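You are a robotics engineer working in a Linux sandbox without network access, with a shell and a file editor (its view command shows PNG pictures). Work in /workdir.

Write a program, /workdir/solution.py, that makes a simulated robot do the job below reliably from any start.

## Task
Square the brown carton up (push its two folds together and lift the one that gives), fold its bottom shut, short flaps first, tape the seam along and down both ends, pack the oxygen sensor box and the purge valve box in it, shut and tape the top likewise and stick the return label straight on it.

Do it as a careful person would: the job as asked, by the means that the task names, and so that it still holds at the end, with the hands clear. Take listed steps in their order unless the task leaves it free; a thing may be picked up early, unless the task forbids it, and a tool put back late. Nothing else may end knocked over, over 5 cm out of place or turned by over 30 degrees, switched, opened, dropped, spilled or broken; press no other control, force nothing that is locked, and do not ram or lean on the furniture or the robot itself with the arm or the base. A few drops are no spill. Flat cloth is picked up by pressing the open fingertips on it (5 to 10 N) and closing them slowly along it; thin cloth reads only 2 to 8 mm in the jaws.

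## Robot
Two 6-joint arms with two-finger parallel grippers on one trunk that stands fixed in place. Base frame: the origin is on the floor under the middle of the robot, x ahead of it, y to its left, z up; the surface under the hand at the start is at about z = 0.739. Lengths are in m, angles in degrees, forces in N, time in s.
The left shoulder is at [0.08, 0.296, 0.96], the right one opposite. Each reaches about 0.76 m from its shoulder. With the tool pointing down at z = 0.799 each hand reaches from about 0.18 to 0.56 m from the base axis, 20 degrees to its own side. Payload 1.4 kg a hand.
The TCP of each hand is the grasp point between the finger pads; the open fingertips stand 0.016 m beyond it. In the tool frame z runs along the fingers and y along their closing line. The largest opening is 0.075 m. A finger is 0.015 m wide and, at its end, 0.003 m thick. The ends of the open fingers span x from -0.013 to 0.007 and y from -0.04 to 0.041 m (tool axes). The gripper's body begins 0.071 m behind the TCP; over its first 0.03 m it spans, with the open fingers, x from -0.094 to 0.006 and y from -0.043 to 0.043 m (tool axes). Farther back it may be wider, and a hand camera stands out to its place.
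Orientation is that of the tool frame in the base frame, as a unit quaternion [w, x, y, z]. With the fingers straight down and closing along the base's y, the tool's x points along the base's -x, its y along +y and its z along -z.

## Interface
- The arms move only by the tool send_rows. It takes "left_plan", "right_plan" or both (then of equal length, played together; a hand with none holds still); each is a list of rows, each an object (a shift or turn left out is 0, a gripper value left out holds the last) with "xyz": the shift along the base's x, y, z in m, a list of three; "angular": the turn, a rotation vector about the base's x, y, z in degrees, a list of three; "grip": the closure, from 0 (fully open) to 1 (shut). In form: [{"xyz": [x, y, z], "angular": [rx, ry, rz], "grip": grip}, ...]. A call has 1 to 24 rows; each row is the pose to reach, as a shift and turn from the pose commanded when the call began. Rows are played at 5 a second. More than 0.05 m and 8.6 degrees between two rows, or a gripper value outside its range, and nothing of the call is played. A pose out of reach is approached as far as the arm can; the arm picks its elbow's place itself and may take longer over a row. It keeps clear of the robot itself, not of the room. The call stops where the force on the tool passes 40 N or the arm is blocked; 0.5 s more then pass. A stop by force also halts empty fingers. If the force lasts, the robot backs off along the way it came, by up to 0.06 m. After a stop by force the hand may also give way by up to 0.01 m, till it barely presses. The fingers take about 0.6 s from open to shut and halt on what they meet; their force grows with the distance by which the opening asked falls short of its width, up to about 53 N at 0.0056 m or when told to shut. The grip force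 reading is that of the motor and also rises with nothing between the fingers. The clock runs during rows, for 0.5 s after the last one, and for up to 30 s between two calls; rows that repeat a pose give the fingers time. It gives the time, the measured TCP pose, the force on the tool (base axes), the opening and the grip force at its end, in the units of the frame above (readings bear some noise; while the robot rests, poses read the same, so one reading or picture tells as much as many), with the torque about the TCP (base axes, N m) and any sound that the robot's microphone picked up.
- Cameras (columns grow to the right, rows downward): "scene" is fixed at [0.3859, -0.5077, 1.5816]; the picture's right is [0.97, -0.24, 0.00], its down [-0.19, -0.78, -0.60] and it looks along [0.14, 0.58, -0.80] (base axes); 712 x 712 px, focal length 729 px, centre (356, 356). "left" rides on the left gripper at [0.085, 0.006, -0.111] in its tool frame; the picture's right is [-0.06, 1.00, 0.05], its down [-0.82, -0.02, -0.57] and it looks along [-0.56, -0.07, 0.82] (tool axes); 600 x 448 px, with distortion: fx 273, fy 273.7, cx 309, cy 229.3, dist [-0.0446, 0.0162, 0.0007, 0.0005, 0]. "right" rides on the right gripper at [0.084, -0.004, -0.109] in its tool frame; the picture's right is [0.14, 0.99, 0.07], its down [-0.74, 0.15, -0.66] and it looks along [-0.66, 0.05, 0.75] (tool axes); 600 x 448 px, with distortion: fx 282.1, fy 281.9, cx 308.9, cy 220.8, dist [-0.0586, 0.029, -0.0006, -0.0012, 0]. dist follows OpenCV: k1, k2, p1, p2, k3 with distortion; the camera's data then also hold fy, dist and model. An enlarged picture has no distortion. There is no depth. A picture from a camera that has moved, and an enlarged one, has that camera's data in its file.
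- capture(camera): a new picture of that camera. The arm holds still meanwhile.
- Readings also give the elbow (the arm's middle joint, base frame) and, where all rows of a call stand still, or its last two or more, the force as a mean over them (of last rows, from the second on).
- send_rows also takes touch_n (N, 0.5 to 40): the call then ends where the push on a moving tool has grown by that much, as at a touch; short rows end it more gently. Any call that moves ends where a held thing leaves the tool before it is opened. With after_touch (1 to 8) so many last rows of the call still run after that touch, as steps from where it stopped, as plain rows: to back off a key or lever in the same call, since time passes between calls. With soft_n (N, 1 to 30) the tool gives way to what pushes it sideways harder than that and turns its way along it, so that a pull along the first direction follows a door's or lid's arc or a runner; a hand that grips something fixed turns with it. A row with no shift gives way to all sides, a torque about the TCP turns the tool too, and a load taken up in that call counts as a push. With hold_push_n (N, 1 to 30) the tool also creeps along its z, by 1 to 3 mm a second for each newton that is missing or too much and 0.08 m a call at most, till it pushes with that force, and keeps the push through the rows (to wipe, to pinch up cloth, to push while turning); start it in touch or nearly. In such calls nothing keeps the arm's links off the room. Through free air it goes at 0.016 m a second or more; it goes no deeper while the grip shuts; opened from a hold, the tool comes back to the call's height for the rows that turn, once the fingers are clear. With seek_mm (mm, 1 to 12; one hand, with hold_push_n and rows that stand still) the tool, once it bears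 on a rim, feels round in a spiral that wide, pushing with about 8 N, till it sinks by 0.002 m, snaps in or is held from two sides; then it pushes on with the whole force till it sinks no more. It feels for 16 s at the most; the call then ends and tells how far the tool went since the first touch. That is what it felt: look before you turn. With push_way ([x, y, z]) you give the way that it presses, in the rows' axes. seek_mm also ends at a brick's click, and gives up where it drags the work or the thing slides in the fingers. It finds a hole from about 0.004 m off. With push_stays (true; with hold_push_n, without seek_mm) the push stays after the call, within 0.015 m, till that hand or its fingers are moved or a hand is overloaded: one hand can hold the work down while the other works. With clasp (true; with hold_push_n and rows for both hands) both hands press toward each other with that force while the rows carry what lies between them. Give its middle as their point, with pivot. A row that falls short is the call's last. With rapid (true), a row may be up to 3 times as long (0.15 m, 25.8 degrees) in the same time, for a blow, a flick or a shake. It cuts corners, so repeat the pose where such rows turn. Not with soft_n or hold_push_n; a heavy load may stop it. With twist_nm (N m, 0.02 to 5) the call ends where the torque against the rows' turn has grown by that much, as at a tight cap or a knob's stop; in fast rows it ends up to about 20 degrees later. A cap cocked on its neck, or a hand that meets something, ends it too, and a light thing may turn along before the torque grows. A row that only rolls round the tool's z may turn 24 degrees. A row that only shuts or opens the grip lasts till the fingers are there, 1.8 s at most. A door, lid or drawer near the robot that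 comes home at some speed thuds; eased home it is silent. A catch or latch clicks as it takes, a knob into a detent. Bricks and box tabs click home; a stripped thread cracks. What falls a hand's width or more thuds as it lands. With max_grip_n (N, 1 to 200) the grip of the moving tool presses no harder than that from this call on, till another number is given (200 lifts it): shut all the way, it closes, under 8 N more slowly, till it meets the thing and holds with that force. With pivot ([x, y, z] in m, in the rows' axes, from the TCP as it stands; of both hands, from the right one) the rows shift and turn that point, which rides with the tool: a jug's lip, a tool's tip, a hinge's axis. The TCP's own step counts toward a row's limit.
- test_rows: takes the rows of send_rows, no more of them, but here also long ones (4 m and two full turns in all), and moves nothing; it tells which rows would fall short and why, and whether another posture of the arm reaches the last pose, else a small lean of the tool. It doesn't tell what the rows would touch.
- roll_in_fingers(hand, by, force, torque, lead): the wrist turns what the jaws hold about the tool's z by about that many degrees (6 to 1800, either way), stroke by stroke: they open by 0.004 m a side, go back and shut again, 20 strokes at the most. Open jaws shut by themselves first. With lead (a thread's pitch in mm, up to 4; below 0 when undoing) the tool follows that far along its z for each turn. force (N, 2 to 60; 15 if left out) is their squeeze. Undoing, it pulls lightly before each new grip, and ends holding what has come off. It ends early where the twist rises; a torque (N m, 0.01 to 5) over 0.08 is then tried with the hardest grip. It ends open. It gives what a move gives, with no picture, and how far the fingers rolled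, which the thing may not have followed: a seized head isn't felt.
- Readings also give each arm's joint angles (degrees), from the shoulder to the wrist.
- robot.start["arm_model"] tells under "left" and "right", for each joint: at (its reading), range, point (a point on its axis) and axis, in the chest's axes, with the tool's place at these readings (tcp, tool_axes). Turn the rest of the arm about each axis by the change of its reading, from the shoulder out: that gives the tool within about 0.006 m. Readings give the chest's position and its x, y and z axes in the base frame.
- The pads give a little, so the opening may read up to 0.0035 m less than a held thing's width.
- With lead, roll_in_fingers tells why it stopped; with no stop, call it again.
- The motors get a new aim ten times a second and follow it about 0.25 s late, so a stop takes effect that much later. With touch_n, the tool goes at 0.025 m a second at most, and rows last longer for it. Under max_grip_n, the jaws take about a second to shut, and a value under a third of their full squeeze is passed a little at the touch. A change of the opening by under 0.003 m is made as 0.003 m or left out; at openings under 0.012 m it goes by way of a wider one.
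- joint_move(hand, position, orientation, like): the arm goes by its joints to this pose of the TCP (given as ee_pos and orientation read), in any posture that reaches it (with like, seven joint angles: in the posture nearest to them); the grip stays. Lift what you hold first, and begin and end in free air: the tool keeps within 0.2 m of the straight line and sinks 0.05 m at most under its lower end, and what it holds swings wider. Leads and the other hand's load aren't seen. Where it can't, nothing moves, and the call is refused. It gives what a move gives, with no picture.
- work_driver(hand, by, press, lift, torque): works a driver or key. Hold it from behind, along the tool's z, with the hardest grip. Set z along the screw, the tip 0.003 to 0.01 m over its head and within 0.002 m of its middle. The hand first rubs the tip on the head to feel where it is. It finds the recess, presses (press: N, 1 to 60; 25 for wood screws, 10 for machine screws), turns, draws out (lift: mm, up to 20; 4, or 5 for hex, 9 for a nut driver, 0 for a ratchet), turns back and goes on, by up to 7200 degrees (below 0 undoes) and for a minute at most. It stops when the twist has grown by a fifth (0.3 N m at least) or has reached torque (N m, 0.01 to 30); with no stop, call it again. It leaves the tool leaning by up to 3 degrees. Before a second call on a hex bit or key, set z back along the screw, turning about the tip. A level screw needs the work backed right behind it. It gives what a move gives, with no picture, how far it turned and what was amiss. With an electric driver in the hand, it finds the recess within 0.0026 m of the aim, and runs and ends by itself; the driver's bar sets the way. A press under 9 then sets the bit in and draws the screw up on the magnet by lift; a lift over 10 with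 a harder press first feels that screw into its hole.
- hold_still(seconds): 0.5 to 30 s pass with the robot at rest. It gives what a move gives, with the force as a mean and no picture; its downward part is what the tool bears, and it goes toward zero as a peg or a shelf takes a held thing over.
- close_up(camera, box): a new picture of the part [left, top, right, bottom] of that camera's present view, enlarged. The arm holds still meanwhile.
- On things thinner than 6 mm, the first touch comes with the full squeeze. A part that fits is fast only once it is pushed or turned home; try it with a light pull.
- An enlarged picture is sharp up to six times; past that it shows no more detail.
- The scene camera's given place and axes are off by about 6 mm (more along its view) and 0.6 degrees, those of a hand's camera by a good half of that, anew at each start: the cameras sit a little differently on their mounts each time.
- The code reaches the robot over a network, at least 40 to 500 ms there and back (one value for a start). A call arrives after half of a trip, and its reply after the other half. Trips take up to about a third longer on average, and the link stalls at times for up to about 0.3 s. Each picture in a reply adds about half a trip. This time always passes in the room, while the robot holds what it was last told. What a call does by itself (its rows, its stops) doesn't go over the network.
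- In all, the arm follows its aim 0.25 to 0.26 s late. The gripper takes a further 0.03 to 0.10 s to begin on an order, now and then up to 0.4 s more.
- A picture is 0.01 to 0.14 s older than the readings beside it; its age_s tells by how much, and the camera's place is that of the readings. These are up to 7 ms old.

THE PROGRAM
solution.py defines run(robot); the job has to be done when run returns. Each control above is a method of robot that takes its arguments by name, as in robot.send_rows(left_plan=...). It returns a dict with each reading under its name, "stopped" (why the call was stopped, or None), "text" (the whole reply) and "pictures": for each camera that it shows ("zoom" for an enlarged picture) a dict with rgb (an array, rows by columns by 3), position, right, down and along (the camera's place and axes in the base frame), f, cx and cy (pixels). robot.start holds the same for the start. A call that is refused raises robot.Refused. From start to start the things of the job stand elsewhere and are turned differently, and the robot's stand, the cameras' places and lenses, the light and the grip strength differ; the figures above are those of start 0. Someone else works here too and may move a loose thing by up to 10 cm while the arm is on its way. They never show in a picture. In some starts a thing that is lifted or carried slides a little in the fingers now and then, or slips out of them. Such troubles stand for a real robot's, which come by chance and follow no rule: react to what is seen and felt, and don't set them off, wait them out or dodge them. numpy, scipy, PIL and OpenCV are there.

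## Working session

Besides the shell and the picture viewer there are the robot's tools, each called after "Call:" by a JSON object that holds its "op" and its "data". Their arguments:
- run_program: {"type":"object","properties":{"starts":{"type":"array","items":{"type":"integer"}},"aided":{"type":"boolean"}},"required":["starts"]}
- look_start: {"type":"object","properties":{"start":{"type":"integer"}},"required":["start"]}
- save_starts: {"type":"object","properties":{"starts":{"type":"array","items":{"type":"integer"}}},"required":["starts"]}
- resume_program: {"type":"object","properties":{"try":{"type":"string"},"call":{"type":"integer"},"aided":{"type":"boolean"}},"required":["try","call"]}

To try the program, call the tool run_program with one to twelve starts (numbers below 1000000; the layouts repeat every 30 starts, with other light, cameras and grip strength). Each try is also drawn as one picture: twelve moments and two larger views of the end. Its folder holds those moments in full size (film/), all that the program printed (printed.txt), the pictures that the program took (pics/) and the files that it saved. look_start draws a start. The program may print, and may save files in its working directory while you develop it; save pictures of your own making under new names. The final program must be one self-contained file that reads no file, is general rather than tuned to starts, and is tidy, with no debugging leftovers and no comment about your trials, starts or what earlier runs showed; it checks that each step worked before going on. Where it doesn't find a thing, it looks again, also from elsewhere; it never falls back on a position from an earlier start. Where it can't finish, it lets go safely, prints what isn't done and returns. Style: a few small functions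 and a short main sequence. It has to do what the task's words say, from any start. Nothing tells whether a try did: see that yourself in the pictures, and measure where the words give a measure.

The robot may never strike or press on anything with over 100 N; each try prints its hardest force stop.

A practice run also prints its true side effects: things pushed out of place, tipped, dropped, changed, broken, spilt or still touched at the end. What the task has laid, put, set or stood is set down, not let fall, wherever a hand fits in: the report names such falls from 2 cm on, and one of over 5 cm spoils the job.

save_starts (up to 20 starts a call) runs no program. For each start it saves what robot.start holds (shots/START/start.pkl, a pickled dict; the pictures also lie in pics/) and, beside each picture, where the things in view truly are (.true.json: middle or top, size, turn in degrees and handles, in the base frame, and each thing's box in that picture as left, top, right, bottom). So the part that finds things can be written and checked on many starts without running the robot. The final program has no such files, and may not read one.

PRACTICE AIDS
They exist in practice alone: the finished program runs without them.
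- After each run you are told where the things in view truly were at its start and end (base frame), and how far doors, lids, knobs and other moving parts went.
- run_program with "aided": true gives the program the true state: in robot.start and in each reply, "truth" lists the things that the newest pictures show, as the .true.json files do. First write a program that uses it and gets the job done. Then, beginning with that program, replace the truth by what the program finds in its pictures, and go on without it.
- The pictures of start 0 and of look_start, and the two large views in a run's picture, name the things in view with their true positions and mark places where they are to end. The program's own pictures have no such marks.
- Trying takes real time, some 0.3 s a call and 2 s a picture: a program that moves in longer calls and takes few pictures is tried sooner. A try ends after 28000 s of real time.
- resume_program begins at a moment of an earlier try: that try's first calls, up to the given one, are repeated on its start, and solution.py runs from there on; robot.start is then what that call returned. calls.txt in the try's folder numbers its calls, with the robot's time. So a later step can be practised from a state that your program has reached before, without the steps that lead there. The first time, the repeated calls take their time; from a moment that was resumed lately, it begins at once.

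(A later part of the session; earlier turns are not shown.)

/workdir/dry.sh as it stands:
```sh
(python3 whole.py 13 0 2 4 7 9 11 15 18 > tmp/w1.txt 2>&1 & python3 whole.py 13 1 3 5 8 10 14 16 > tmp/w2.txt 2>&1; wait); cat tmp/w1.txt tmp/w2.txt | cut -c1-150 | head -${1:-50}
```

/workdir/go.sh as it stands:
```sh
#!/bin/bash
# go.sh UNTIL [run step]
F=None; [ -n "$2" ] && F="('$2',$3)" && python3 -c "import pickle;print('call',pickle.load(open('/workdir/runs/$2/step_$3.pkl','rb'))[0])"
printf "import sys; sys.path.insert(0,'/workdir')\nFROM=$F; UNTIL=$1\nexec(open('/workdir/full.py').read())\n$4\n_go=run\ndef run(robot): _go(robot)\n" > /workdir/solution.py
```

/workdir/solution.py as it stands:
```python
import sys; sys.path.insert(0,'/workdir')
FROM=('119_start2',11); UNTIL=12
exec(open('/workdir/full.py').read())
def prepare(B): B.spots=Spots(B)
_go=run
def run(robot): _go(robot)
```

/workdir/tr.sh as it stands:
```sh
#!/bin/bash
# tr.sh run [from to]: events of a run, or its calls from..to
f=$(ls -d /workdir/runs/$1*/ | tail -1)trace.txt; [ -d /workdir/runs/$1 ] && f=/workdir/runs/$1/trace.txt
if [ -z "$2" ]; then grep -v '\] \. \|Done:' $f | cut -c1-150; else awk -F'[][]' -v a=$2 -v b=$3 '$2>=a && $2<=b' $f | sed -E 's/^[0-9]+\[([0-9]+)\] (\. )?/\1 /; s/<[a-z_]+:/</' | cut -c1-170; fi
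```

Call:
{"op": "resume_program", "data": {"try": "119_start2", "call": 716, "aided": true}}

```text
start 2: the program ran to its end; ended at 1749 s after 63 calls; force stops 0; side effects: none; picture: runs/129_start2/film.png
truly, at the start (base frame, m): oxygen sensor box middle [0.313, 0.187, 0.749], turned -132.0 degrees; brown carton inside top [0.392, -0.187, 0.819], turned -49.0 degrees; purge valve box middle [0.474, 0.08, 0.752], turned 61.0 degrees; return label middle [0.586, 0.07, 0.806], turned -68.0 degrees; brown carton left bottom flap middle [0.335, -0.19, 0.739], turned to 0.0 degrees (shut 90.0, open 0.0); brown carton front bottom flap middle [0.355, -0.219, 0.732], turned to 0.0 degrees (shut 90.0, open 0.0); brown carton left wall middle [0.403, -0.131, 0.739], turned to 2.0 degrees (shut 90.0, open 0.0); brown carton left top flap middle [0.471, -0.072, 0.739], turned to 0.0 degrees (shut 90.0, open 0.0); brown carton front top flap middle [0.497, -0.096, 0.732], turned to 0.0 degrees (shut 90.0, open 0.0); brown carton back bottom flap middle [0.466, -0.348, 0.742], turned to 0.0 degrees (shut 90.0, open 0.0); brown carton back wall middle [0.537, -0.286, 0.742], turned to 178.0 degrees (shut 90.0, open 0.0); brown carton right bottom flap middle [0.491, -0.372, 0.735], turned to -0.0 degrees (shut 90.0, open 0.0); brown carton back top flap middle [0.608, -0.225, 0.742], turned to 0.0 degrees (shut 90.0, open 0.0)
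truly, at the end (base frame, m): brown carton middle [0.439, -0.065, 0.783], turned -58.0 degrees; return label middle [0.4, -0.088, 0.835], turned -147.0 degrees; brown carton right top flap middle [0.408, -0.181, 0.827], turned to 93.6 degrees (shut 90.0, open 0.0); brown carton back top flap middle [0.332, -0.14, 0.833], turned to 90.2 degrees (shut 90.0, open 0.0); brown carton right wall middle [0.433, -0.217, 0.783], turned to 87.7 degrees (shut 90.0, open 0.0); brown carton back wall middle [0.296, -0.163, 0.783], turned to 92.3 degrees (shut 90.0, open 0.0); brown carton front top flap middle [0.402, -0.088, 0.833], turned to 90.3 degrees (shut 90.0, open 0.0); brown carton left top flap middle [0.326, -0.047, 0.827], turned to 93.2 degrees (shut 90.0, open 0.0); red tape gun middle [0.456, -0.649, 0.759], turned 20.0 degrees
truly, parts that move: brown carton left bottom flap turns from 90 (shut) to 0 (open) degrees: 0 at the start, 0 to 0 on the way, 0 at the end; brown carton front bottom flap turns from 90 (shut) to 0 (open) degrees: 0 at the start, 0 to 0 on the way, 0 at the end; brown carton left wall turns from 90 (shut) to 0 (open) degrees: 2 at the start, 2 to 87.7 on the way, 87.7 at the end; brown carton left top flap turns from 90 (shut) to 0 (open) degrees: 0 at the start, 0 to 93.2 on the way, 93.2 at the end; brown carton front top flap turns from 90 (shut) to 0 (open) degrees: 0 at the start, 0 to 90.3 on the way, 90.3 at the end; brown carton back bottom flap turns from 90 (shut) to 0 (open) degrees: 0 at the start, 0 to 0 on the way, 0 at the end; brown carton back wall turns from 90 (shut) to 0 (open) degrees: 178 at the start, 92.3 to 178 on the way, 92.3 at the end; brown carton right bottom flap turns from 90 (shut) to 0 (open) degrees: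 -0 at the start, -0 to -0 on the way, -0 at the end
calls 779 140 s real
```

```bash
cd /workdir && time ./dry.sh; ./go.sh 13
```

```text
0 #0 #1 #2 #3 #4 #5 #6 #7 #8 #9 #10 #11 #12 28s 470 calls
2 #0 #1; way<reach_for right 18/19 spare 1 1.4 #2 #3 #4 #5 #6 #7 #8 #9 #10 #11 #12 33s 486 calls
4 #0 #1 #2 #3 #4 #5 #6 #7 #8 #9 #10 #11 #12 30s 476 calls
7 choose_spot 1.2 #0 #1 #2 #3 #4 #5 #6 #7 #8 #9 #10 #11 #12 31s 477 calls
9 choose_spot 1.6 #0 #1 #2 #3 #4 #5 #6 #7 #8 #9 #10 #11 #12 29s 486 calls
11 choose_spot 3.2; choose_spot 1.1; choose_spot 9.0; choose_spot 1.7 #0; free_place 7.1 #1 #2 #3 #4; plan_crease [ 0.47 -0.46 -0.04] 1.5 #5 #6 #7; pl
15 #0 #1 #2 #3 #4 #5 #6 #7 #8 #9 #10 #11 #12 30s 470 calls
18 #0 #1 #2 #3 #4 #5 #6 #7 #8 #9 #10 #11 #12 29s 463 calls
1 choose_spot 5.6 #0 #1 #2 #3 #4 #5 #6 #7 #8 #9 #10 #11 #12 32s 486 calls
3 choose_spot 2.6 #0 #1 #2 #3 #4 #5 #6 #7 #8 #9 #10 #11 #12 28s 463 calls
5 #0 #1 #2 #3 #4 #5 #6 #7 #8 #9 #10 #11 #12 28s 471 calls
8 choose_spot 3.3 #0 #1; way<reach_for right 18/19 spare 1 1.4; way<put_gun right 0/8 spare 2 1.2 #2 #3 #4 #5 #6 #7 #8 #9 #10 #11 #12 31s 478 calls
10 choose_spot 1.9 #0 #1 #2 #3 #4 #5 #6 #7 #8 #9 #10 #11 #12 30s 478 calls
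14 choose_spot 3.3 #0 #1; way<reach_for right 18/19 spare 1 1.4; way<put_gun right 0/9 spare 2 1.3 #2 #3 #4 #5 #6 #7 #8 #9 #10 #11 #12 33s 478 calls
16 #0 #1 #2 #3 #4; plan_crease [-0.32 0.94 0.02] 1.7 #5 #6 #7 #8 #9 #10 #11 #12 29s 473 calls
real	4m1.077s
user	6m43.082s
sys	0m30.216s
```

Call:
{"op": "run_program", "data": {"starts": [1,13,15,16,17,18,19,30], "aided": true}}

```text
start 1: the program ran to its end; ended at 1420 s after 606 calls; force stops 0; side effects: none; picture: runs/130_start1/film.png
truly, at the start (base frame, m): brown carton middle [0.448, -0.204, 0.736], turned -108.0 degrees; oxygen sensor box middle [0.381, 0.157, 0.751], turned 94.0 degrees; brown carton inside top [0.405, -0.19, 0.822], turned -108.0 degrees; purge valve box middle [0.447, 0.035, 0.754], turned 77.0 degrees; return label middle [0.584, 0.048, 0.809], turned -129.0 degrees; brown carton front bottom flap middle [0.359, -0.175, 0.736], turned to 0.0 degrees (shut 90.0, open 0.0); brown carton left bottom flap middle [0.373, -0.143, 0.742], turned to 0.0 degrees (shut 90.0, open 0.0); brown carton back bottom flap middle [0.307, -0.337, 0.745], turned to 0.0 degrees (shut 90.0, open 0.0); brown carton left wall middle [0.459, -0.17, 0.742], turned to 2.0 degrees (shut 90.0, open 0.0); brown carton back wall middle [0.397, -0.365, 0.745], turned to 178.0 degrees (shut 90.0, open 0.0); brown carton front top flap middle [0.537, -0.232, 0.736], turned to 0.0 degrees (shut 90.0, open 0.0); brown carton left top flap middle [0.544, -0.197, 0.742], turned to 0.0 degrees (shut 90.0, open 0.0); brown carton back top flap middle [0.486, -0.394, 0.745], turned to 0.0 degrees (shut 90.0, open 0.0); leaflet middle [0.689, -0.309, 0.866], turned -103.0 degrees; red tape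 gun middle [0.388, -0.58, 0.763], turned 33.0 degrees; label feeder middle [0.604, 0.032, 0.771], turned -129.0 degrees
truly, at the end (base frame, m): brown carton middle [0.495, -0.032, 0.786], turned -56.0 degrees; return label middle [0.463, -0.06, 0.839], turned -146.0 degrees; red tape gun middle [0.39, -0.58, 0.763], turned 33.0 degrees; brown carton right top flap middle [0.468, -0.149, 0.83], turned to 94.3 degrees (shut 90.0, open 0.0); brown carton back top flap middle [0.39, -0.11, 0.837], turned to 90.3 degrees (shut 90.0, open 0.0); brown carton back wall middle [0.354, -0.135, 0.786], turned to 91.8 degrees (shut 90.0, open 0.0); brown carton right wall middle [0.493, -0.184, 0.786], turned to 88.2 degrees (shut 90.0, open 0.0); brown carton front top flap middle [0.459, -0.057, 0.837], turned to 90.4 degrees (shut 90.0, open 0.0); leaflet middle [0.689, -0.309, 0.866], turned -103.0 degrees; brown carton left top flap middle [0.381, -0.018, 0.829], turned to 94.7 degrees (shut 90.0, open 0.0)
truly, parts that move: brown carton front bottom flap turns from 90 (shut) to 0 (open) degrees: 0 at the start, -2.9 to 90.5 on the way, 90 at the end; brown carton left bottom flap turns from 90 (shut) to 0 (open) degrees: 0 at the start, 0 to 163 on the way, 93.1 at the end; brown carton back bottom flap turns from 90 (shut) to 0 (open) degrees: 0 at the start, -4.4 to 90.4 on the way, 90 at the end; brown carton left wall turns from 90 (shut) to 0 (open) degrees: 2 at the start, 2 to 135 on the way, 88.2 at the end; brown carton back wall turns from 90 (shut) to 0 (open) degrees: 178 at the start, 45 to 178 on the way, 91.8 at the end; brown carton front top flap turns from 90 (shut) to 0 (open) degrees: 0 at the start, -49.3 to 90.4 on the way, 90.4 at the end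; brown carton left top flap turns from 90 (shut) to 0 (open) degrees: 0 at the start, 0 to 157.8 on the way, 94.7 at the end; brown carton back top flap turns from 90 (shut) to 0 (open) degrees: 0 at the start, -50.9 to 90.4 on the way, 90.3 at the end
calls 606 1474 s real

start 13: the program ran to its end; ended at 1497 s after 593 calls; force stops 0; side effects: none; picture: runs/130_start13/film.png
truly, at the start (base frame, m): brown carton middle [0.509, -0.089, 0.745], turned -84.0 degrees; oxygen sensor box middle [0.38, 0.187, 0.761], turned -126.0 degrees; brown carton inside top [0.465, -0.094, 0.832], turned -84.0 degrees; purge valve box middle [0.512, 0.249, 0.763], turned -8.0 degrees; return label middle [0.613, 0.155, 0.819], turned -86.0 degrees; brown carton front bottom flap middle [0.416, -0.099, 0.745], turned to 0.0 degrees (shut 90.0, open 0.0); brown carton left bottom flap middle [0.416, -0.064, 0.752], turned to 0.0 degrees (shut 90.0, open 0.0); brown carton back bottom flap middle [0.435, -0.268, 0.755], turned to 0.0 degrees (shut 90.0, open 0.0); brown carton left wall middle [0.506, -0.054, 0.752], turned to 2.0 degrees (shut 90.0, open 0.0); brown carton right bottom flap middle [0.443, -0.302, 0.748], turned to -0.0 degrees (shut 90.0, open 0.0); brown carton back wall middle [0.529, -0.257, 0.755], turned to 178.0 degrees (shut 90.0, open 0.0); brown carton right wall middle [0.532, -0.293, 0.748], turned to 2.0 degrees (shut 90.0, open 0.0); brown carton left top flap middle [0.595, -0.044, 0.752], turned to 0.0 degrees (shut 90.0, open 0.0); brown carton front top flap middle [0.603, -0.078, 0.745], turned to 0.0 degrees (shut 90.0, open 0.0); brown carton back top flap middle [0.622, -0.247, 0.755], turned to 0.0 degrees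 (shut 90.0, open 0.0); label feeder middle [0.639, 0.157, 0.781], turned -86.0 degrees
truly, at the end (base frame, m): brown carton middle [0.489, -0.036, 0.796], turned -56.0 degrees; return label middle [0.458, -0.063, 0.848], turned -145.0 degrees; brown carton right top flap middle [0.462, -0.152, 0.839], turned to 94.5 degrees (shut 90.0, open 0.0); brown carton back top flap middle [0.383, -0.112, 0.846], turned to 90.3 degrees (shut 90.0, open 0.0); brown carton back wall middle [0.348, -0.137, 0.796], turned to 91.1 degrees (shut 90.0, open 0.0); brown carton right wall middle [0.487, -0.187, 0.796], turned to 88.9 degrees (shut 90.0, open 0.0); brown carton front top flap middle [0.454, -0.06, 0.846], turned to 90.5 degrees (shut 90.0, open 0.0); red tape gun middle [0.584, -0.512, 0.772], turned 23.0 degrees; brown carton left top flap middle [0.375, -0.021, 0.838], turned to 95.7 degrees (shut 90.0, open 0.0)
truly, parts that move: brown carton front bottom flap turns from 90 (shut) to 0 (open) degrees: 0 at the start, -2.6 to 90.6 on the way, 90 at the end; brown carton left bottom flap turns from 90 (shut) to 0 (open) degrees: 0 at the start, 0 to 161.5 on the way, 92.9 at the end; brown carton back bottom flap turns from 90 (shut) to 0 (open) degrees: 0 at the start, -4.8 to 90.5 on the way, 90 at the end; brown carton left wall turns from 90 (shut) to 0 (open) degrees: 2 at the start, 2 to 135 on the way, 88.9 at the end; brown carton right bottom flap turns from 90 (shut) to 0 (open) degrees: -0 at the start, -0 to 156.8 on the way, 90.3 at the end; brown carton back wall turns from 90 (shut) to 0 (open) degrees: 178 at the start, 45 to 178 on the way, 91.1 at the end; brown carton right wall turns from 90 (shut) to 0 (open) degrees: 2 at the start,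 2 to 135 on the way, 88.9 at the end; brown carton left top flap turns from 90 (shut) to 0 (open) degrees: 0 at the start, 0 to 159.1 on the way, 95.7 at the end
calls 593 1542 s real

start 15: the program ran to its end; ended at 1602 s after 639 calls; force stops 0; side effects: none; picture: runs/130_start15/film.png
truly, at the start (base frame, m): brown carton middle [0.438, -0.138, 0.736], turned -101.0 degrees; oxygen sensor box middle [0.516, 0.062, 0.752], turned -79.0 degrees; brown carton inside top [0.394, -0.129, 0.822], turned -101.0 degrees; purge valve box middle [0.51, 0.274, 0.755], turned -134.0 degrees; return label middle [0.66, 0.144, 0.809], turned -92.0 degrees; brown carton front bottom flap middle [0.346, -0.119, 0.736], turned to 0.0 degrees (shut 90.0, open 0.0); brown carton left bottom flap middle [0.357, -0.086, 0.742], turned to 0.0 degrees (shut 90.0, open 0.0); brown carton back bottom flap middle [0.313, -0.286, 0.745], turned to 0.0 degrees (shut 90.0, open 0.0); brown carton left wall middle [0.445, -0.103, 0.742], turned to 2.0 degrees (shut 90.0, open 0.0); brown carton right bottom flap middle [0.31, -0.321, 0.739], turned to -0.0 degrees (shut 90.0, open 0.0); brown carton back wall middle [0.405, -0.304, 0.745], turned to 178.0 degrees (shut 90.0, open 0.0); brown carton right wall middle [0.398, -0.339, 0.739], turned to 2.0 degrees (shut 90.0, open 0.0); brown carton left top flap middle [0.533, -0.121, 0.742], turned to 0.0 degrees (shut 90.0, open 0.0); brown carton front top flap middle [0.53, -0.156, 0.736], turned to 0.0 degrees (shut 90.0, open 0.0); brown carton back top flap middle [0.497, -0.323, 0.745], turned to 0.0 degrees (shut 90.0, open 0.0); brown carton right top flap middle [0.487, -0.356, 0.739], turned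 to -0.0 degrees (shut 90.0, open 0.0)
truly, at the end (base frame, m): brown carton middle [0.488, -0.032, 0.786], turned -53.0 degrees; return label middle [0.461, -0.065, 0.838], turned -143.0 degrees; brown carton back top flap middle [0.383, -0.11, 0.836], turned to 90.6 degrees (shut 90.0, open 0.0); brown carton right top flap middle [0.466, -0.148, 0.827], turned to 97.4 degrees (shut 90.0, open 0.0); brown carton back wall middle [0.349, -0.136, 0.786], turned to 90.0 degrees (shut 90.0, open 0.0); red tape gun middle [0.487, -0.576, 0.763], turned 53.0 degrees; brown carton right wall middle [0.491, -0.182, 0.786], turned to 90.0 degrees (shut 90.0, open 0.0); brown carton front top flap middle [0.453, -0.058, 0.836], turned to 90.7 degrees (shut 90.0, open 0.0); brown carton left top flap middle [0.371, -0.021, 0.827], turned to 97.3 degrees (shut 90.0, open 0.0)
truly, parts that move: brown carton front bottom flap turns from 90 (shut) to 0 (open) degrees: 0 at the start, -2.5 to 90.8 on the way, 90 at the end; brown carton left bottom flap turns from 90 (shut) to 0 (open) degrees: 0 at the start, 0 to 165.4 on the way, 94.9 at the end; brown carton back bottom flap turns from 90 (shut) to 0 (open) degrees: 0 at the start, -5.4 to 90.8 on the way, 90 at the end; brown carton left wall turns from 90 (shut) to 0 (open) degrees: 2 at the start, 2 to 135 on the way, 90 at the end; brown carton right bottom flap turns from 90 (shut) to 0 (open) degrees: -0 at the start, -0.1 to 157.9 on the way, 90.4 at the end; brown carton back wall turns from 90 (shut) to 0 (open) degrees: 178 at the start, 45 to 178 on the way, 90 at the end; brown carton right wall turns from 90 (shut) to 0 (open) degrees: 2 at the start, 2 to 135 on the way, 90 at the end; brown carton left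 top flap turns from 90 (shut) to 0 (open) degrees: 0 at the start, 0 to 162 on the way, 97.3 at the end
0[33] Trouble: stopped in row 3 (left hand): the held thing left the tool
calls 639 1652 s real

start 16: the program ran to its end; ended at 1659 s after 629 calls; force stops 0; side effects: none; picture: runs/130_start16/film.png
truly, at the start (base frame, m): brown carton middle [0.414, -0.117, 0.745], turned -79.0 degrees; oxygen sensor box middle [0.334, 0.272, 0.76], turned 105.0 degrees; brown carton inside top [0.37, -0.125, 0.832], turned -79.0 degrees; purge valve box middle [0.339, 0.112, 0.763], turned -79.0 degrees; return label middle [0.539, 0.187, 0.819], turned -70.0 degrees; brown carton left bottom flap middle [0.319, -0.099, 0.752], turned to 0.0 degrees (shut 90.0, open 0.0); brown carton front bottom flap middle [0.322, -0.134, 0.745], turned to 0.0 degrees (shut 90.0, open 0.0); brown carton left wall middle [0.408, -0.082, 0.752], turned to 2.0 degrees (shut 90.0, open 0.0); brown carton left top flap middle [0.496, -0.066, 0.752], turned to 0.0 degrees (shut 90.0, open 0.0); brown carton back bottom flap middle [0.353, -0.301, 0.755], turned to 0.0 degrees (shut 90.0, open 0.0); brown carton front top flap middle [0.506, -0.099, 0.745], turned to 0.0 degrees (shut 90.0, open 0.0); label feeder middle [0.563, 0.196, 0.781], turned -70.0 degrees; brown carton back wall middle [0.446, -0.284, 0.755], turned to 178.0 degrees (shut 90.0, open 0.0); brown carton right bottom flap middle [0.364, -0.335, 0.748], turned to -0.0 degrees (shut 90.0, open 0.0); brown carton right wall middle [0.452, -0.318, 0.748], turned to 2.0 degrees (shut 90.0, open 0.0); brown carton back top flap middle [0.538, -0.266, 0.755], turned to 0.0 degrees (shut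 90.0, open 0.0)
truly, at the end (base frame, m): brown carton middle [0.48, -0.039, 0.796], turned -56.0 degrees; return label middle [0.446, -0.066, 0.848], turned -146.0 degrees; brown carton right top flap middle [0.452, -0.154, 0.839], turned to 95.1 degrees (shut 90.0, open 0.0); brown carton back top flap middle [0.373, -0.113, 0.846], turned to 90.4 degrees (shut 90.0, open 0.0); red tape gun middle [0.495, -0.511, 0.772], turned 53.0 degrees; brown carton back wall middle [0.337, -0.137, 0.796], turned to 90.8 degrees (shut 90.0, open 0.0); brown carton right wall middle [0.476, -0.189, 0.796], turned to 89.2 degrees (shut 90.0, open 0.0); brown carton front top flap middle [0.444, -0.063, 0.846], turned to 90.6 degrees (shut 90.0, open 0.0); label feeder middle [0.563, 0.196, 0.781], turned -70.0 degrees; brown carton left top flap middle [0.365, -0.022, 0.838], turned to 96.7 degrees (shut 90.0, open 0.0)
truly, parts that move: brown carton left bottom flap turns from 90 (shut) to 0 (open) degrees: 0 at the start, 0 to 160.1 on the way, 92.2 at the end; brown carton front bottom flap turns from 90 (shut) to 0 (open) degrees: 0 at the start, -2.9 to 90.6 on the way, 90 at the end; brown carton left wall turns from 90 (shut) to 0 (open) degrees: 2 at the start, 2 to 135 on the way, 89.2 at the end; brown carton left top flap turns from 90 (shut) to 0 (open) degrees: 0 at the start, -0.2 to 156.8 on the way, 96.7 at the end; brown carton back bottom flap turns from 90 (shut) to 0 (open) degrees: 0 at the start, -4.9 to 90.7 on the way, 90 at the end; brown carton front top flap turns from 90 (shut) to 0 (open) degrees: 0 at the start, -51.4 to 90.7 on the way, 90.6 at the end; brown carton back wall turns from 90 (shut) to 0 (open) degrees: 178 at the start, 45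 to 178 on the way, 90.8 at the end; brown carton right bottom flap turns from 90 (shut) to 0 (open) degrees: -0 at the start, -0 to 156.9 on the way, 90.4 at the end
7[332] Trouble: stopped in row 3 (left hand): the held thing left the tool
8[384] Trouble: the oxygen sensor box is out of reach
calls 629 1643 s real

start 17: the program ran to its end; ended at 714 s after 291 calls; force stops 0; side effects: none; picture: runs/130_start17/film.png
truly, at the start (base frame, m): brown carton middle [0.479, -0.044, 0.752], turned -67.0 degrees; oxygen sensor box middle [0.46, 0.179, 0.767], turned -119.0 degrees; brown carton inside top [0.438, -0.061, 0.838], turned -67.0 degrees; purge valve box middle [0.343, 0.233, 0.77], turned -115.0 degrees; return label middle [0.583, 0.189, 0.825], turned -91.0 degrees; brown carton left bottom flap middle [0.382, -0.046, 0.759], turned to 0.0 degrees (shut 90.0, open 0.0); brown carton front bottom flap middle [0.392, -0.08, 0.752], turned to 0.0 degrees (shut 90.0, open 0.0); brown carton left wall middle [0.465, -0.011, 0.759], turned to 2.0 degrees (shut 90.0, open 0.0); label feeder middle [0.609, 0.189, 0.787], turned -91.0 degrees; brown carton back bottom flap middle [0.458, -0.236, 0.761], turned to 0.0 degrees (shut 90.0, open 0.0); brown carton left top flap middle [0.548, 0.024, 0.759], turned to 0.0 degrees (shut 90.0, open 0.0); brown carton right bottom flap middle [0.475, -0.267, 0.755], turned to -0.0 degrees (shut 90.0, open 0.0); brown carton front top flap middle [0.565, -0.007, 0.752], turned to 0.0 degrees (shut 90.0, open 0.0); brown carton back wall middle [0.544, -0.2, 0.761], turned to 178.0 degrees (shut 90.0, open 0.0); brown carton right wall middle [0.558, -0.233, 0.755], turned to 2.0 degrees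 (shut 90.0, open 0.0); brown carton back top flap middle [0.631, -0.164, 0.761], turned to 0.0 degrees (shut 90.0, open 0.0)
truly, at the end (base frame, m): brown carton middle [0.371, -0.16, 0.886], turned -52.0 degrees; brown carton inside top [0.439, -0.106, 0.931], turned -52.0 degrees; purge valve box middle [0.343, 0.233, 0.77], turned -115.0 degrees; brown carton front bottom flap middle [0.404, -0.133, 0.937], turned to 90.4 degrees (shut 90.0, open 0.0); brown carton right bottom flap middle [0.49, -0.169, 0.93], turned to 94.0 degrees (shut 90.0, open 0.0); brown carton right wall middle [0.516, -0.204, 0.886], turned to 88.2 degrees (shut 90.0, open 0.0); brown carton front top flap middle [0.37, -0.16, 0.793], turned to -0.7 degrees (shut 90.0, open 0.0); brown carton back bottom flap middle [0.476, -0.083, 0.937], turned to 90.4 degrees (shut 90.0, open 0.0); brown carton left bottom flap middle [0.391, -0.047, 0.93], turned to 94.3 degrees (shut 90.0, open 0.0); brown carton right top flap middle [0.515, -0.203, 0.796], turned to 0.7 degrees (shut 90.0, open 0.0); brown carton left wall middle [0.365, -0.012, 0.886], turned to 88.2 degrees (shut 90.0, open 0.0); brown carton back wall middle [0.51, -0.056, 0.886], turned to 91.8 degrees (shut 90.0, open 0.0); label feeder middle [0.609, 0.189, 0.787], turned -91.0 degrees
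truly, parts that move: brown carton left bottom flap turns from 90 (shut) to 0 (open) degrees: 0 at the start, -0.3 to 158.1 on the way, 94.3 at the end; brown carton front bottom flap turns from 90 (shut) to 0 (open) degrees: 0 at the start, -2.5 to 90.4 on the way, 90.4 at the end; brown carton left wall turns from 90 (shut) to 0 (open) degrees: 2 at the start, 2 to 135 on the way, 88.2 at the end; brown carton back bottom flap turns from 90 (shut) to 0 (open) degrees: 0 at the start, -4.7 to 90.4 on the way, 90.4 at the end; brown carton left top flap turns from 90 (shut) to 0 (open) degrees: 0 at the start, 0 to 0 on the way, 0 at the end; brown carton right bottom flap turns from 90 (shut) to 0 (open) degrees: -0 at the start, -0.1 to 157.4 on the way, 94 at the end; brown carton front top flap turns from 90 (shut) to 0 (open) degrees: 0 at the start, -2.4 to 3.2 on the way, -0.7 at the end; brown carton back wall turns from 90 (shut) to 0 (open) degrees: 178 at the start, 45 to 178 on the way, 91.8 at the end
5[223] Trouble: stopped in row 7 (right hand): the held thing left the tool
5[240] Trouble: the right hand does not reach that far
5[252] Trouble: the right hand does not reach that far
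5[267] Trouble: the right hand does not reach that far
5[282] Trouble: the right hand does not reach that far
5[291] Stopped: a step went wrong five times. Not done: shutting and taping t
calls 291 721 s real

start 18: the program ran to its end; ended at 1404 s after 575 calls; force stops 0; side effects: none; picture: runs/130_start18/film.png
truly, at the start (base frame, m): brown carton middle [0.405, -0.146, 0.739], turned -97.0 degrees; oxygen sensor box middle [0.511, 0.16, 0.754], turned -89.0 degrees; brown carton inside top [0.361, -0.141, 0.826], turned -97.0 degrees; purge valve box middle [0.424, 0.205, 0.757], turned -94.0 degrees; return label middle [0.633, 0.066, 0.812], turned -65.0 degrees; brown carton front bottom flap middle [0.312, -0.135, 0.739], turned to 0.0 degrees (shut 90.0, open 0.0); brown carton left bottom flap middle [0.32, -0.1, 0.746], turned to 0.0 degrees (shut 90.0, open 0.0); brown carton back bottom flap middle [0.292, -0.303, 0.749], turned to 0.0 degrees (shut 90.0, open 0.0); brown carton left wall middle [0.409, -0.111, 0.746], turned to 2.0 degrees (shut 90.0, open 0.0); brown carton back wall middle [0.385, -0.315, 0.749], turned to 178.0 degrees (shut 90.0, open 0.0); brown carton right bottom flap middle [0.291, -0.339, 0.742], turned to -0.0 degrees (shut 90.0, open 0.0); brown carton right wall middle [0.38, -0.35, 0.742], turned to 2.0 degrees (shut 90.0, open 0.0); brown carton front top flap middle [0.498, -0.157, 0.739], turned to 0.0 degrees (shut 90.0, open 0.0); brown carton left top flap middle [0.499, -0.122, 0.746], turned to 0.0 degrees (shut 90.0, open 0.0); brown carton back top flap middle [0.478, -0.326, 0.749], turned to 0.0 degrees (shut 90.0, open 0.0); brown carton right top flap middle [0.47, -0.36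, 0.742], turned to -0.0 degrees (shut 90.0, open 0.0)
truly, at the end (base frame, m): brown carton middle [0.481, -0.051, 0.789], turned -58.0 degrees; return label middle [0.442, -0.069, 0.842], turned -148.0 degrees; brown carton back top flap middle [0.37, -0.12, 0.84], turned to 90.4 degrees (shut 90.0, open 0.0); brown carton right top flap middle [0.449, -0.164, 0.829], turned to 99.1 degrees (shut 90.0, open 0.0); brown carton back wall middle [0.333, -0.143, 0.79], turned to 90.0 degrees (shut 90.0, open 0.0); brown carton right wall middle [0.472, -0.2, 0.79], turned to 90.0 degrees (shut 90.0, open 0.0); red tape gun middle [0.48, -0.559, 0.766], turned 30.0 degrees; brown carton front top flap middle [0.444, -0.074, 0.84], turned to 90.8 degrees (shut 90.0, open 0.0); brown carton left top flap middle [0.365, -0.03, 0.83], turned to 98.8 degrees (shut 90.0, open 0.0)
truly, parts that move: brown carton front bottom flap turns from 90 (shut) to 0 (open) degrees: 0 at the start, -0.9 to 90.6 on the way, 90 at the end; brown carton left bottom flap turns from 90 (shut) to 0 (open) degrees: 0 at the start, 0 to 160.1 on the way, 91.8 at the end; brown carton back bottom flap turns from 90 (shut) to 0 (open) degrees: 0 at the start, -4.9 to 90.7 on the way, 90 at the end; brown carton left wall turns from 90 (shut) to 0 (open) degrees: 2 at the start, 2 to 135 on the way, 90 at the end; brown carton back wall turns from 90 (shut) to 0 (open) degrees: 178 at the start, 45 to 178 on the way, 90 at the end; brown carton right bottom flap turns from 90 (shut) to 0 (open) degrees: -0 at the start, -0 to 156.8 on the way, 89.9 at the end; brown carton right wall turns from 90 (shut) to 0 (open) degrees: 2 at the start, 2 to 135 on the way, 90 at the end; brown carton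 front top flap turns from 90 (shut) to 0 (open) degrees: 0 at the start, -51.6 to 90.9 on the way, 90.8 at the end
calls 575 1479 s real

start 19: the program ran to its end; ended at 1565 s after 599 calls; force stops 0; side effects: none; picture: runs/130_start19/film.png
truly, at the start (base frame, m): brown carton middle [0.497, -0.099, 0.738], turned -108.0 degrees; oxygen sensor box middle [0.369, 0.163, 0.753], turned -83.0 degrees; brown carton inside top [0.455, -0.084, 0.825], turned -108.0 degrees; purge valve box middle [0.498, 0.159, 0.756], turned -30.0 degrees; return label middle [0.617, 0.115, 0.812], turned -90.0 degrees; brown carton back bottom flap middle [0.354, -0.23, 0.748], turned to 0.0 degrees (shut 90.0, open 0.0); brown carton right bottom flap middle [0.347, -0.265, 0.741], turned to -0.0 degrees (shut 90.0, open 0.0); brown carton front bottom flap middle [0.408, -0.069, 0.738], turned to 0.0 degrees (shut 90.0, open 0.0); brown carton left bottom flap middle [0.423, -0.037, 0.745], turned to 0.0 degrees (shut 90.0, open 0.0); brown carton back wall middle [0.443, -0.26, 0.748], turned to 178.0 degrees (shut 90.0, open 0.0); brown carton right wall middle [0.432, -0.293, 0.741], turned to 2.0 degrees (shut 90.0, open 0.0); brown carton left wall middle [0.508, -0.065, 0.745], turned to 2.0 degrees (shut 90.0, open 0.0); label feeder middle [0.643, 0.115, 0.774], turned -90.0 degrees; brown carton back top flap middle [0.532, -0.29, 0.748], turned to 0.0 degrees (shut 90.0, open 0.0); brown carton right top flap middle [0.518, -0.322, 0.741], turned to -0.0 degrees (shut 90.0, open 0.0); brown carton front top flap middle [0.586, -0.128, 0.738], turned to 0.0 degrees (shut 90.0, open 0.0)
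truly, at the end (base frame, m): brown carton middle [0.503, -0.035, 0.789], turned -60.0 degrees; return label middle [0.472, -0.063, 0.841], turned -150.0 degrees; brown carton right top flap middle [0.466, -0.15, 0.832], turned to 94.6 degrees (shut 90.0, open 0.0); brown carton back top flap middle [0.392, -0.104, 0.839], turned to 90.3 degrees (shut 90.0, open 0.0); brown carton back wall middle [0.355, -0.126, 0.789], turned to 92.1 degrees (shut 90.0, open 0.0); brown carton right wall middle [0.489, -0.186, 0.789], turned to 87.9 degrees (shut 90.0, open 0.0); red tape gun middle [0.529, -0.545, 0.765], turned 21.0 degrees; brown carton front top flap middle [0.465, -0.056, 0.839], turned to 90.3 degrees (shut 90.0, open 0.0); brown carton left top flap middle [0.391, -0.011, 0.832], turned to 94.4 degrees (shut 90.0, open 0.0); brown carton left wall middle [0.368, 0.026, 0.789], turned to 87.9 degrees (shut 90.0, open 0.0)
truly, parts that move: brown carton back bottom flap turns from 90 (shut) to 0 (open) degrees: 0 at the start, -4.3 to 90.4 on the way, 90 at the end; brown carton right bottom flap turns from 90 (shut) to 0 (open) degrees: -0 at the start, -0.1 to 156.4 on the way, 89.8 at the end; brown carton front bottom flap turns from 90 (shut) to 0 (open) degrees: 0 at the start, -2.7 to 90.5 on the way, 90 at the end; brown carton left bottom flap turns from 90 (shut) to 0 (open) degrees: 0 at the start, 0 to 164.1 on the way, 93.5 at the end; brown carton back wall turns from 90 (shut) to 0 (open) degrees: 178 at the start, 45 to 178 on the way, 92.1 at the end; brown carton right wall turns from 90 (shut) to 0 (open) degrees: 2 at the start, 2 to 135 on the way, 87.9 at the end; brown carton left wall turns from 90 (shut) to 0 (open) degrees: 2 at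 the start, 2 to 135 on the way, 87.9 at the end; brown carton back top flap turns from 90 (shut) to 0 (open) degrees: 0 at the start, -50 to 90.4 on the way, 90.3 at the end
calls 599 1562 s real

start 30: the program ran to its end; ended at 67 s after 32 calls; force stops 0; side effects: none; picture: runs/130_start30/film.png
truly, at the start (base frame, m): brown carton middle [0.465, -0.003, 0.741], turned -92.0 degrees; oxygen sensor box middle [0.473, 0.309, 0.757], turned 55.0 degrees; brown carton inside top [0.42, -0.001, 0.827], turned -92.0 degrees; purge valve box middle [0.351, 0.18, 0.76], turned -25.0 degrees; return label middle [0.58, 0.249, 0.814], turned -88.0 degrees; brown carton front bottom flap middle [0.371, 0.001, 0.741], turned to 0.0 degrees (shut 90.0, open 0.0); brown carton left bottom flap middle [0.376, 0.036, 0.748], turned to 0.0 degrees (shut 90.0, open 0.0); brown carton back bottom flap middle [0.364, -0.168, 0.751], turned to 0.0 degrees (shut 90.0, open 0.0); brown carton right bottom flap middle [0.366, -0.204, 0.744], turned to -0.0 degrees (shut 90.0, open 0.0); brown carton left wall middle [0.466, 0.033, 0.748], turned to 2.0 degrees (shut 90.0, open 0.0); brown carton back wall middle [0.458, -0.172, 0.751], turned to 178.0 degrees (shut 90.0, open 0.0); brown carton right wall middle [0.456, -0.208, 0.744], turned to 2.0 degrees (shut 90.0, open 0.0); brown carton left top flap middle [0.556, 0.029, 0.748], turned to 0.0 degrees (shut 90.0, open 0.0); brown carton front top flap middle [0.558, -0.006, 0.741], turned to 0.0 degrees (shut 90.0, open 0.0); label feeder middle [0.606, 0.25, 0.776], turned -88.0 degrees; brown carton back top flap middle [0.551, -0.176, 0.751], turned to 0.0 degrees (shut 90.0, open 0.0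)
truly, at the end (base frame, m): oxygen sensor box middle [0.473, 0.309, 0.757], turned 55.0 degrees; brown carton inside top [0.42, -0.001, 0.827], turned -92.0 degrees; purge valve box middle [0.351, 0.18, 0.76], turned -25.0 degrees; return label middle [0.58, 0.249, 0.814], turned -88.0 degrees; brown carton left bottom flap middle [0.376, 0.036, 0.748], turned to 0.0 degrees (shut 90.0, open 0.0); brown carton front bottom flap middle [0.371, 0.001, 0.741], turned to 0.0 degrees (shut 90.0, open 0.0); brown carton left wall middle [0.466, 0.033, 0.748], turned to 2.0 degrees (shut 90.0, open 0.0); brown carton left top flap middle [0.556, 0.029, 0.748], turned to 0.0 degrees (shut 90.0, open 0.0); brown carton right bottom flap middle [0.366, -0.204, 0.744], turned to -0.0 degrees (shut 90.0, open 0.0); brown carton back bottom flap middle [0.364, -0.168, 0.751], turned to 0.0 degrees (shut 90.0, open 0.0); brown carton front top flap middle [0.558, -0.006, 0.741], turned to 0.0 degrees (shut 90.0, open 0.0); brown carton back wall middle [0.458, -0.172, 0.751], turned to 178.0 degrees (shut 90.0, open 0.0); label feeder middle [0.606, 0.25, 0.776], turned -88.0 degrees; red tape gun middle [0.543, -0.431, 0.768], turned 33.0 degrees; brown carton back top flap middle [0.551, -0.176, 0.751], turned to 0.0 degrees (shut 90.0, open 0.0); brown carton right top flap middle [0.546, -0.211, 0.744], turned to -0.0 degrees (shut 90.0, open 0.0)
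truly, parts that move: brown carton front bottom flap turns from 90 (shut) to 0 (open) degrees: 0 at the start, 0 to 0 on the way, 0 at the end; brown carton left bottom flap turns from 90 (shut) to 0 (open) degrees: 0 at the start, 0 to 0 on the way, 0 at the end; brown carton back bottom flap turns from 90 (shut) to 0 (open) degrees: 0 at the start, 0 to 0 on the way, 0 at the end; brown carton right bottom flap turns from 90 (shut) to 0 (open) degrees: -0 at the start, -0 to -0 on the way, -0 at the end; brown carton left wall turns from 90 (shut) to 0 (open) degrees: 2 at the start, 2 to 2 on the way, 2 at the end; brown carton back wall turns from 90 (shut) to 0 (open) degrees: 178 at the start, 178 to 178 on the way, 178 at the end; brown carton right wall turns from 90 (shut) to 0 (open) degrees: 2 at the start, 2 to 2 on the way, 2 at the end; brown carton left top flap turns from 90 (shut) to 0 (open) degrees: 0 at the start, 0 to 0 on the way, 0 at the end
0[32] Stopped: the return label is not to be seen. Not done: setting the box
calls 32 72 s real
```

```bash
cd /workdir && ./tr.sh 130_start30; ./tr.sh 130_start17 | tail -32; cat src/e2_find.py
```

```text
0[24] calibrated [-3.  9. -4.] [0. 0. 1.]
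0[24] found green 0.94 green off 0 -1 0, -0 tilt 0
0[24] found blue 0.95 blue off 0 0 -2, -0 tilt 0
0[32] ! Stopped: the return label is not to be seen. Not done: setting the boxes aside, laying the tape gun ready, squaring the carton up, standing it
4[118] cost plan_crease [ 0.36 -0.05 -0.03] 1.21
4[133] seen 0.75 off 1 2 -1, 0 0 0 op 90 fl 0 29 -1 29 / 90 fl 0 28 0 32
4[160] seen 0.76 off 1 0 -1, 0 0 0 op 90 fl 0 94 -1 95 / 89 fl -4 96 0 96
5[160] STEP shutting and taping the bottom
5[161] cost plan_crease [-0.86  1.    0.03] 0.86
5[175] seen 0.75 off 1 0 -1, 0 0 0 op 89 fl 0 94 19 94 / 89 fl -4 96 20 96
5[176] cost plan_crease [ 0.76 -0.17 -0.02] 1.23
5[189] seen 0.75 off 1 1 -1, 0 0 0 op 88 fl 21 94 19 94 / 89 fl 20 96 20 96
5[211] found gun 0.84 gun off 2 1 3, -0 tilt 0
5[223] ! [223] STOPPED stopped in row 7 (right hand): the held thing left the tool; the commanded pose is now the measured one
5[223] ! Trouble: stopped in row 7 (right hand): the held thing left the tool
5[236] found gun 0.74 
5[240] seen 0.85 off 0 1 -1, 0 0 0 op 88 fl 90 94 90 94 / 88 fl 92 90 88 90
5[240] ! Trouble: the right hand does not reach that far
5[244] ! clamp r 1mm 10deg
5[246] cost way<withdraw right 0/11  spare 3  1.11
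5[252] seen 0.87 off 1 0 -1, 0 0 0 op 88 fl 90 94 90 94 / 89 fl 92 90 88 90
5[252] ! Trouble: the right hand does not reach that far
5[256] ! clamp r 1mm 8deg
5[257] cost way<withdraw left 0/21  spare -4  3.06
5[260] cost way<withdraw right 0/15  spare 3  1.03
5[267] seen 0.87 off 1 1 -1, 0 0 0 op 88 fl 90 94 90 94 / 89 fl 92 90 88 90
5[267] ! Trouble: the right hand does not reach that far
5[271] ! clamp r 1mm 10deg
5[272] cost way<withdraw left 0/21  spare -2  2.26
5[275] cost way<withdraw right 0/13  spare 3  0.92
5[282] seen 0.87 off 1 0 -1, 0 0 0 op 88 fl 90 94 90 94 / 89 fl 92 90 88 90
5[282] ! Trouble: the right hand does not reach that far
5[286] ! clamp r 1mm 9deg
5[287] cost way<withdraw left 0/22  spare -6  3.67
5[289] cost way<withdraw right 0/15  spare 1  1.43
5[291] ! Stopped: a step went wrong five times. Not done: shutting and taping the bottom, turning the carton over, packing the purge valve box, packin


# ------------------------------------------------------------ finding things

CELL = 0.005
GROUND = vec(*np.mgrid[0.1:1.0:CELL, -1.0:0.7:CELL], 0)


def top_view(views, colour, points):
    """From -1 to 1 for each point of a grid: how surely the views show that colour there."""
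    total, count = 0, 0.2
    for view in views:
        pixels = view.pixels(points)
        seen = sample(view.hidden, pixels, 1) == 0
        total, count = total + seen * (2 * sample(view.coloured(colour), pixels) - 1), count + seen
    return cv2.GaussianBlur(total / count, (0, 0), 0.8)


def locate(views, colour, blocks, near, radius, sectors):
    """For each sector of turns: the frame around `near` in which the blocks' plan shows best. The best comes first."""
    plans = [apply(T, corners(CELL / 2 - half, half - CELL / 2)) @ near[:3, :3].T for T, half in blocks]
    layer = top_view(views, colour, GROUND + (near[2, 3] + plans[0][:, 2].max()) * Z)
    reach, afar = int(length(np.array(plans)).max() / CELL) + 5, length(GROUND[..., :2] - near[:2, 3]) > radius

    def best_place(turn):
        inside = np.zeros((2 * reach + 1,) * 2, np.uint8)
        for plan in plans:
            cells = np.round(apply(turned(Z, turn), plan)[:, 1::-1] / CELL + reach)
            cv2.fillConvexPoly(inside, cv2.convexHull(cells.astype(np.int32)), 1)
        ring = cv2.dilate(inside, cv2.getStructuringElement(cv2.MORPH_ELLIPSE, (9, 9))) - inside
        score = cv2.filter2D(layer, -1, inside / inside.sum() - ring / ring.sum()) - 2 * afar
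        return score.max(), turn, GROUND.reshape(-1, 3)[score.argmax()] + near[2, 3] * Z

    found = [best_of(best_place(turn) for turn in range(sector - 25, sector + 35, 5)) for sector in sectors]
    return [pose(place, rot(Z, turn) @ near[:3, :3]) for _, turn, place in sorted(found, key=lambda match: -match[0])]


def nudged(frame, x):
    return pose(frame[:3, 3] + x[..., :3], rot(Z, x[..., 3]) @ frame[:3, :3])


def looks_of(name, half):
    """The colour by which a thing is known, and its parts that have it."""
    return {"gun": ("red", GUN_RED), "label": ("white", LABEL_WHITE)}.get(name, (name, [(np.eye(4), 0.98 * half)]))


def match_thing(views, name, frame, half):
    """Fits a thing from a rough frame on: the share that fits, the frame and the half sizes."""
    colour, blocks = looks_of(name, half)
    stretch = 0.06 if name in BOXES and len(views) > 8 else 1e-4
    x, share = fit_shape(views, lambda x: [(nudged(frame, x) @ T, (1 + x[4]) * size) for T, size in blocks],
                         np.zeros(5), (0.015, 0.015, 0.002, 10, stretch), colour)
    return share, nudged(frame, x), (1 + x[4]) * half


def best_of(matches):
    return max(matches, key=lambda match: match[0])


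def balance_colours(arms, views, front):
    """Sets each camera's colour cast so that the flat carton shows in the same brown in both."""
    points = apply(front, vec(*np.mgrid[-0.08:0.26:0.04, -0.11:0.12:0.03], 0))
    for hand, arm in arms.items():
        pixels = [(view, view.pixels(points)) for view in views if view.hand == hand]
        colours = np.concatenate([sample(view.rgb, at)[sample(view.hidden, at, 1) == 0] for view, at in pixels])
        arm.cast = np.log((np.median(colours, 0) + 6) / (168, 136, 95)).astype(np.float32)
    for view in views:
        view.cast, view.maps = arms[view.hand].cast, {}


def table_edges(views, level):
    """Frames on the table's near, left and right edge, with x onto the table."""
    layer = top_view(views, "grey", GROUND + level * Z)

    def edge(rough, shift, turn, first, last):
        def frames(x):
            return rough @ pose(x[..., :1] * X, rot(Z, x[..., 1]))

        def greyness(x, inwards):
            points = np.stack([apply(frames(x), (inwards, y, 0)) for y in np.linspace(first, last, 40)], 1)
            return sample(layer, (points - GROUND[0, 0])[..., 1::-1] / CELL, -0.5).mean(1)

        return frames(search(lambda x: sum(greyness(x, -d) - greyness(x, d) for d in (0.008, 0.016)), (-shift, -turn), (shift, turn)))

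    near = edge(pose((0.29, 0, level)), 0.15, 25, -0.6, 0.4)
    return [near, edge(near @ pose((0.15, 0.5, 0), rot(Z, -90)), 0.25, 1, -0.13, 0.13),
            edge(near @ pose((0.15, -0.85, 0), rot(Z, 90)), 0.2, 1, -0.13, 0.13)]
```

```bash
cd /workdir && ls runs/130_start30 runs/130_start30/pics | head -70; cat sheet.py; sed -n 1,75p src/c_camera.py
```

```text
runs/130_start30:
calls.txt
film
film.png
log.pkl
pics
printed.txt
solution.py
src
trace.txt
view_26.pkl
view_29.pkl
view_32.pkl
views.pkl

runs/130_start30/pics:
000_left.json
000_left.png
000_right.json
000_right.png
000_scene.json
000_scene.png
002_left.json
002_left.png
003_right.json
003_right.png
006_left.json
006_left.png
007_right.json
007_right.png
009_left.json
009_left.png
010_right.json
010_right.png
013_left.json
013_left.png
014_right.json
014_right.png
016_left.json
016_left.png
018_right.json
018_right.png
020_left.json
020_left.png
021_right.json
021_right.png
024_left.json
024_left.png
025_right.json
025_right.png
028_left.json
028_left.png
029_right.json
029_right.png
032_left.json
032_left.png
036_left.json
036_left.png
040_left.json
040_left.png
import sys
from PIL import Image, ImageDraw
def sheet(files,out,cols=3,w=None,label=True):
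    ims=[Image.open(f).convert('RGB') for f in files]
    if w: ims=[i.resize((w,int(i.height*w/i.width)),Image.LANCZOS) for i in ims]
    W=max(i.width for i in ims);H=max(i.height for i in ims)
    rows=(len(ims)+cols-1)//cols
    S=Image.new('RGB',(W*min(cols,len(ims)),H*rows))
    for k,i in enumerate(ims):
        if label:
            d=ImageDraw.Draw(i); d.rectangle([0,0,110,12],fill=(0,0,0)); d.text((2,0),files[k].split('/')[-1][:-4],fill=(255,255,0))
        S.paste(i,(W*(k%cols),H*(k//cols)))
    S.save(out)
if __name__=='__main__':
    sheet(sys.argv[3:],'tmp/s.png',int(sys.argv[1]),int(sys.argv[2]) or None)


# ------------------------------------------------------------------- cameras

class View:
    """A picture from a hand's camera, with the true place from which it was taken."""

    def __init__(self, arms, hand):
        arm, picture = arms[hand], arms.robot.capture(camera=hand)["pictures"][hand]
        self.hand, self.rgb = hand, np.ascontiguousarray(picture["rgb"], np.uint8)
        self.lens = np.array([[picture["f"], 0, picture["cx"] - 0.5],
                              [0, picture.get("fy", picture["f"]), picture["cy"] - 0.5], [0, 0, 1]])
        self.distortion = np.array(picture.get("dist", np.zeros(5)), float)
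        self.mount = arm.mount = inv(arm.read) @ camera_pose(picture)
        self.joints = {name: arms[name].joints() for name in HANDS}
        self.widths = {name: arms[name].width for name in HANDS}
        self.place(arm)
        self.tones = np.log(cv2.GaussianBlur(self.rgb, (0, 0), 0.7).astype(np.float32) + 60)
        self.hidden, self.maps, self.cast = robot_mask(self, arms), {}, arm.cast

    def coloured(self, colour):
        if colour not in self.maps:
            self.maps[colour] = colour_map(self, colour)
        return self.maps[colour]

    def place(self, arm):
        self.tool = arm.stand @ tool_pose(self.hand, self.joints[self.hand] + arm.zero)
        self.frame = self.tool @ self.mount @ arm.eye
        self.origin = self.frame[:3, 3]
        return self.frame

    def finger(self):
        return self.pixels(apply(self.tool, FINGER_END + 0.0045 * X))

    def pixels(self, points):
        """Where points show in the picture; far outside of it for those out of view."""
        seen = apply(inv(self.frame), points)
        depth = np.maximum(seen[..., 2], 0.45 * np.linalg.norm(seen, axis=-1) + 1e-9)
        x, y = seen[..., 0] / depth, seen[..., 1] / depth
        (k1, k2, p1, p2, k3), r = self.distortion, x * x + y * y
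        gain = 1 + r * (k1 + r * (k2 + r * k3))
        bent = np.stack([x * gain + 2 * p1 * x * y + p2 * (r + 2 * x * x),
                         y * gain + 2 * p2 * x * y + p1 * (r + 2 * y * y)], axis=-1)
        return np.where(seen[..., 2:] > 0, bent * self.lens[[0, 1], [0, 1]] + self.lens[:2, 2], -1e4)

    def bearings(self, pixels):
        """Unit rays through pixels, in the camera's axes."""
        flat = cv2.undistortPoints(np.asarray(pixels, float).reshape(-1, 1, 2), self.lens, self.distortion)[:, 0]
        rays = np.c_[flat, np.ones(len(flat))]
        return rays / np.linalg.norm(rays, axis=1, keepdims=True)


def features(view):
    """Bearings and descriptors of the marks in a picture, without those on the gripper."""
    grey = cv2.cvtColor(view.rgb, cv2.COLOR_RGB2GRAY)
    gripper = [(0.006, y, z) for z, half in ((0.02, 0.045), (-0.055, 0.068), (-0.1, 0.068)) for y in (-half, half)]
    free = np.full(grey.shape, 255, np.uint8)
    cv2.fillConvexPoly(free, cv2.convexHull(view.pixels(apply(view.tool, gripper)).astype(np.int32)), 0)
    marks, looks = cv2.SIFT_create(1800, contrastThreshold=0.02).detectAndCompute(grey, free)
    if len(marks) < 2:
        return np.tile(Z, (2, 1)), np.zeros((2, 128), np.float32)
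    return view.bearings(np.array([mark.pt for mark in marks]) - 0.25), np.sqrt(looks / looks.sum(1, keepdims=True))


def shared_marks(first, second):
    """The bearings, in either picture, of the marks that both show."""
    likeness = first[1] @ second[1].T
    rows, best, mutual = np.arange(len(likeness)), likeness.argmax(1), likeness.argmax(0)
    gap = 1 - likeness[rows, best]
    likeness[rows, best] = 0
    clear = (gap < 0.6 * (1 - likeness.max(1))) & (mutual[best] == rows)
    a, b = first[0][clear], second[0][best[clear]]
    if len(a) >= 15:
        agree = cv2.findEssentialMat(a[:, :2] / a[:, 2:], b[:, :2] / b[:, 2:], np.eye(3), cv2.USAC_MAGSAC, 0.999, 0.004)[1]
        if agree is not None and agree.sum() >= 15:
```

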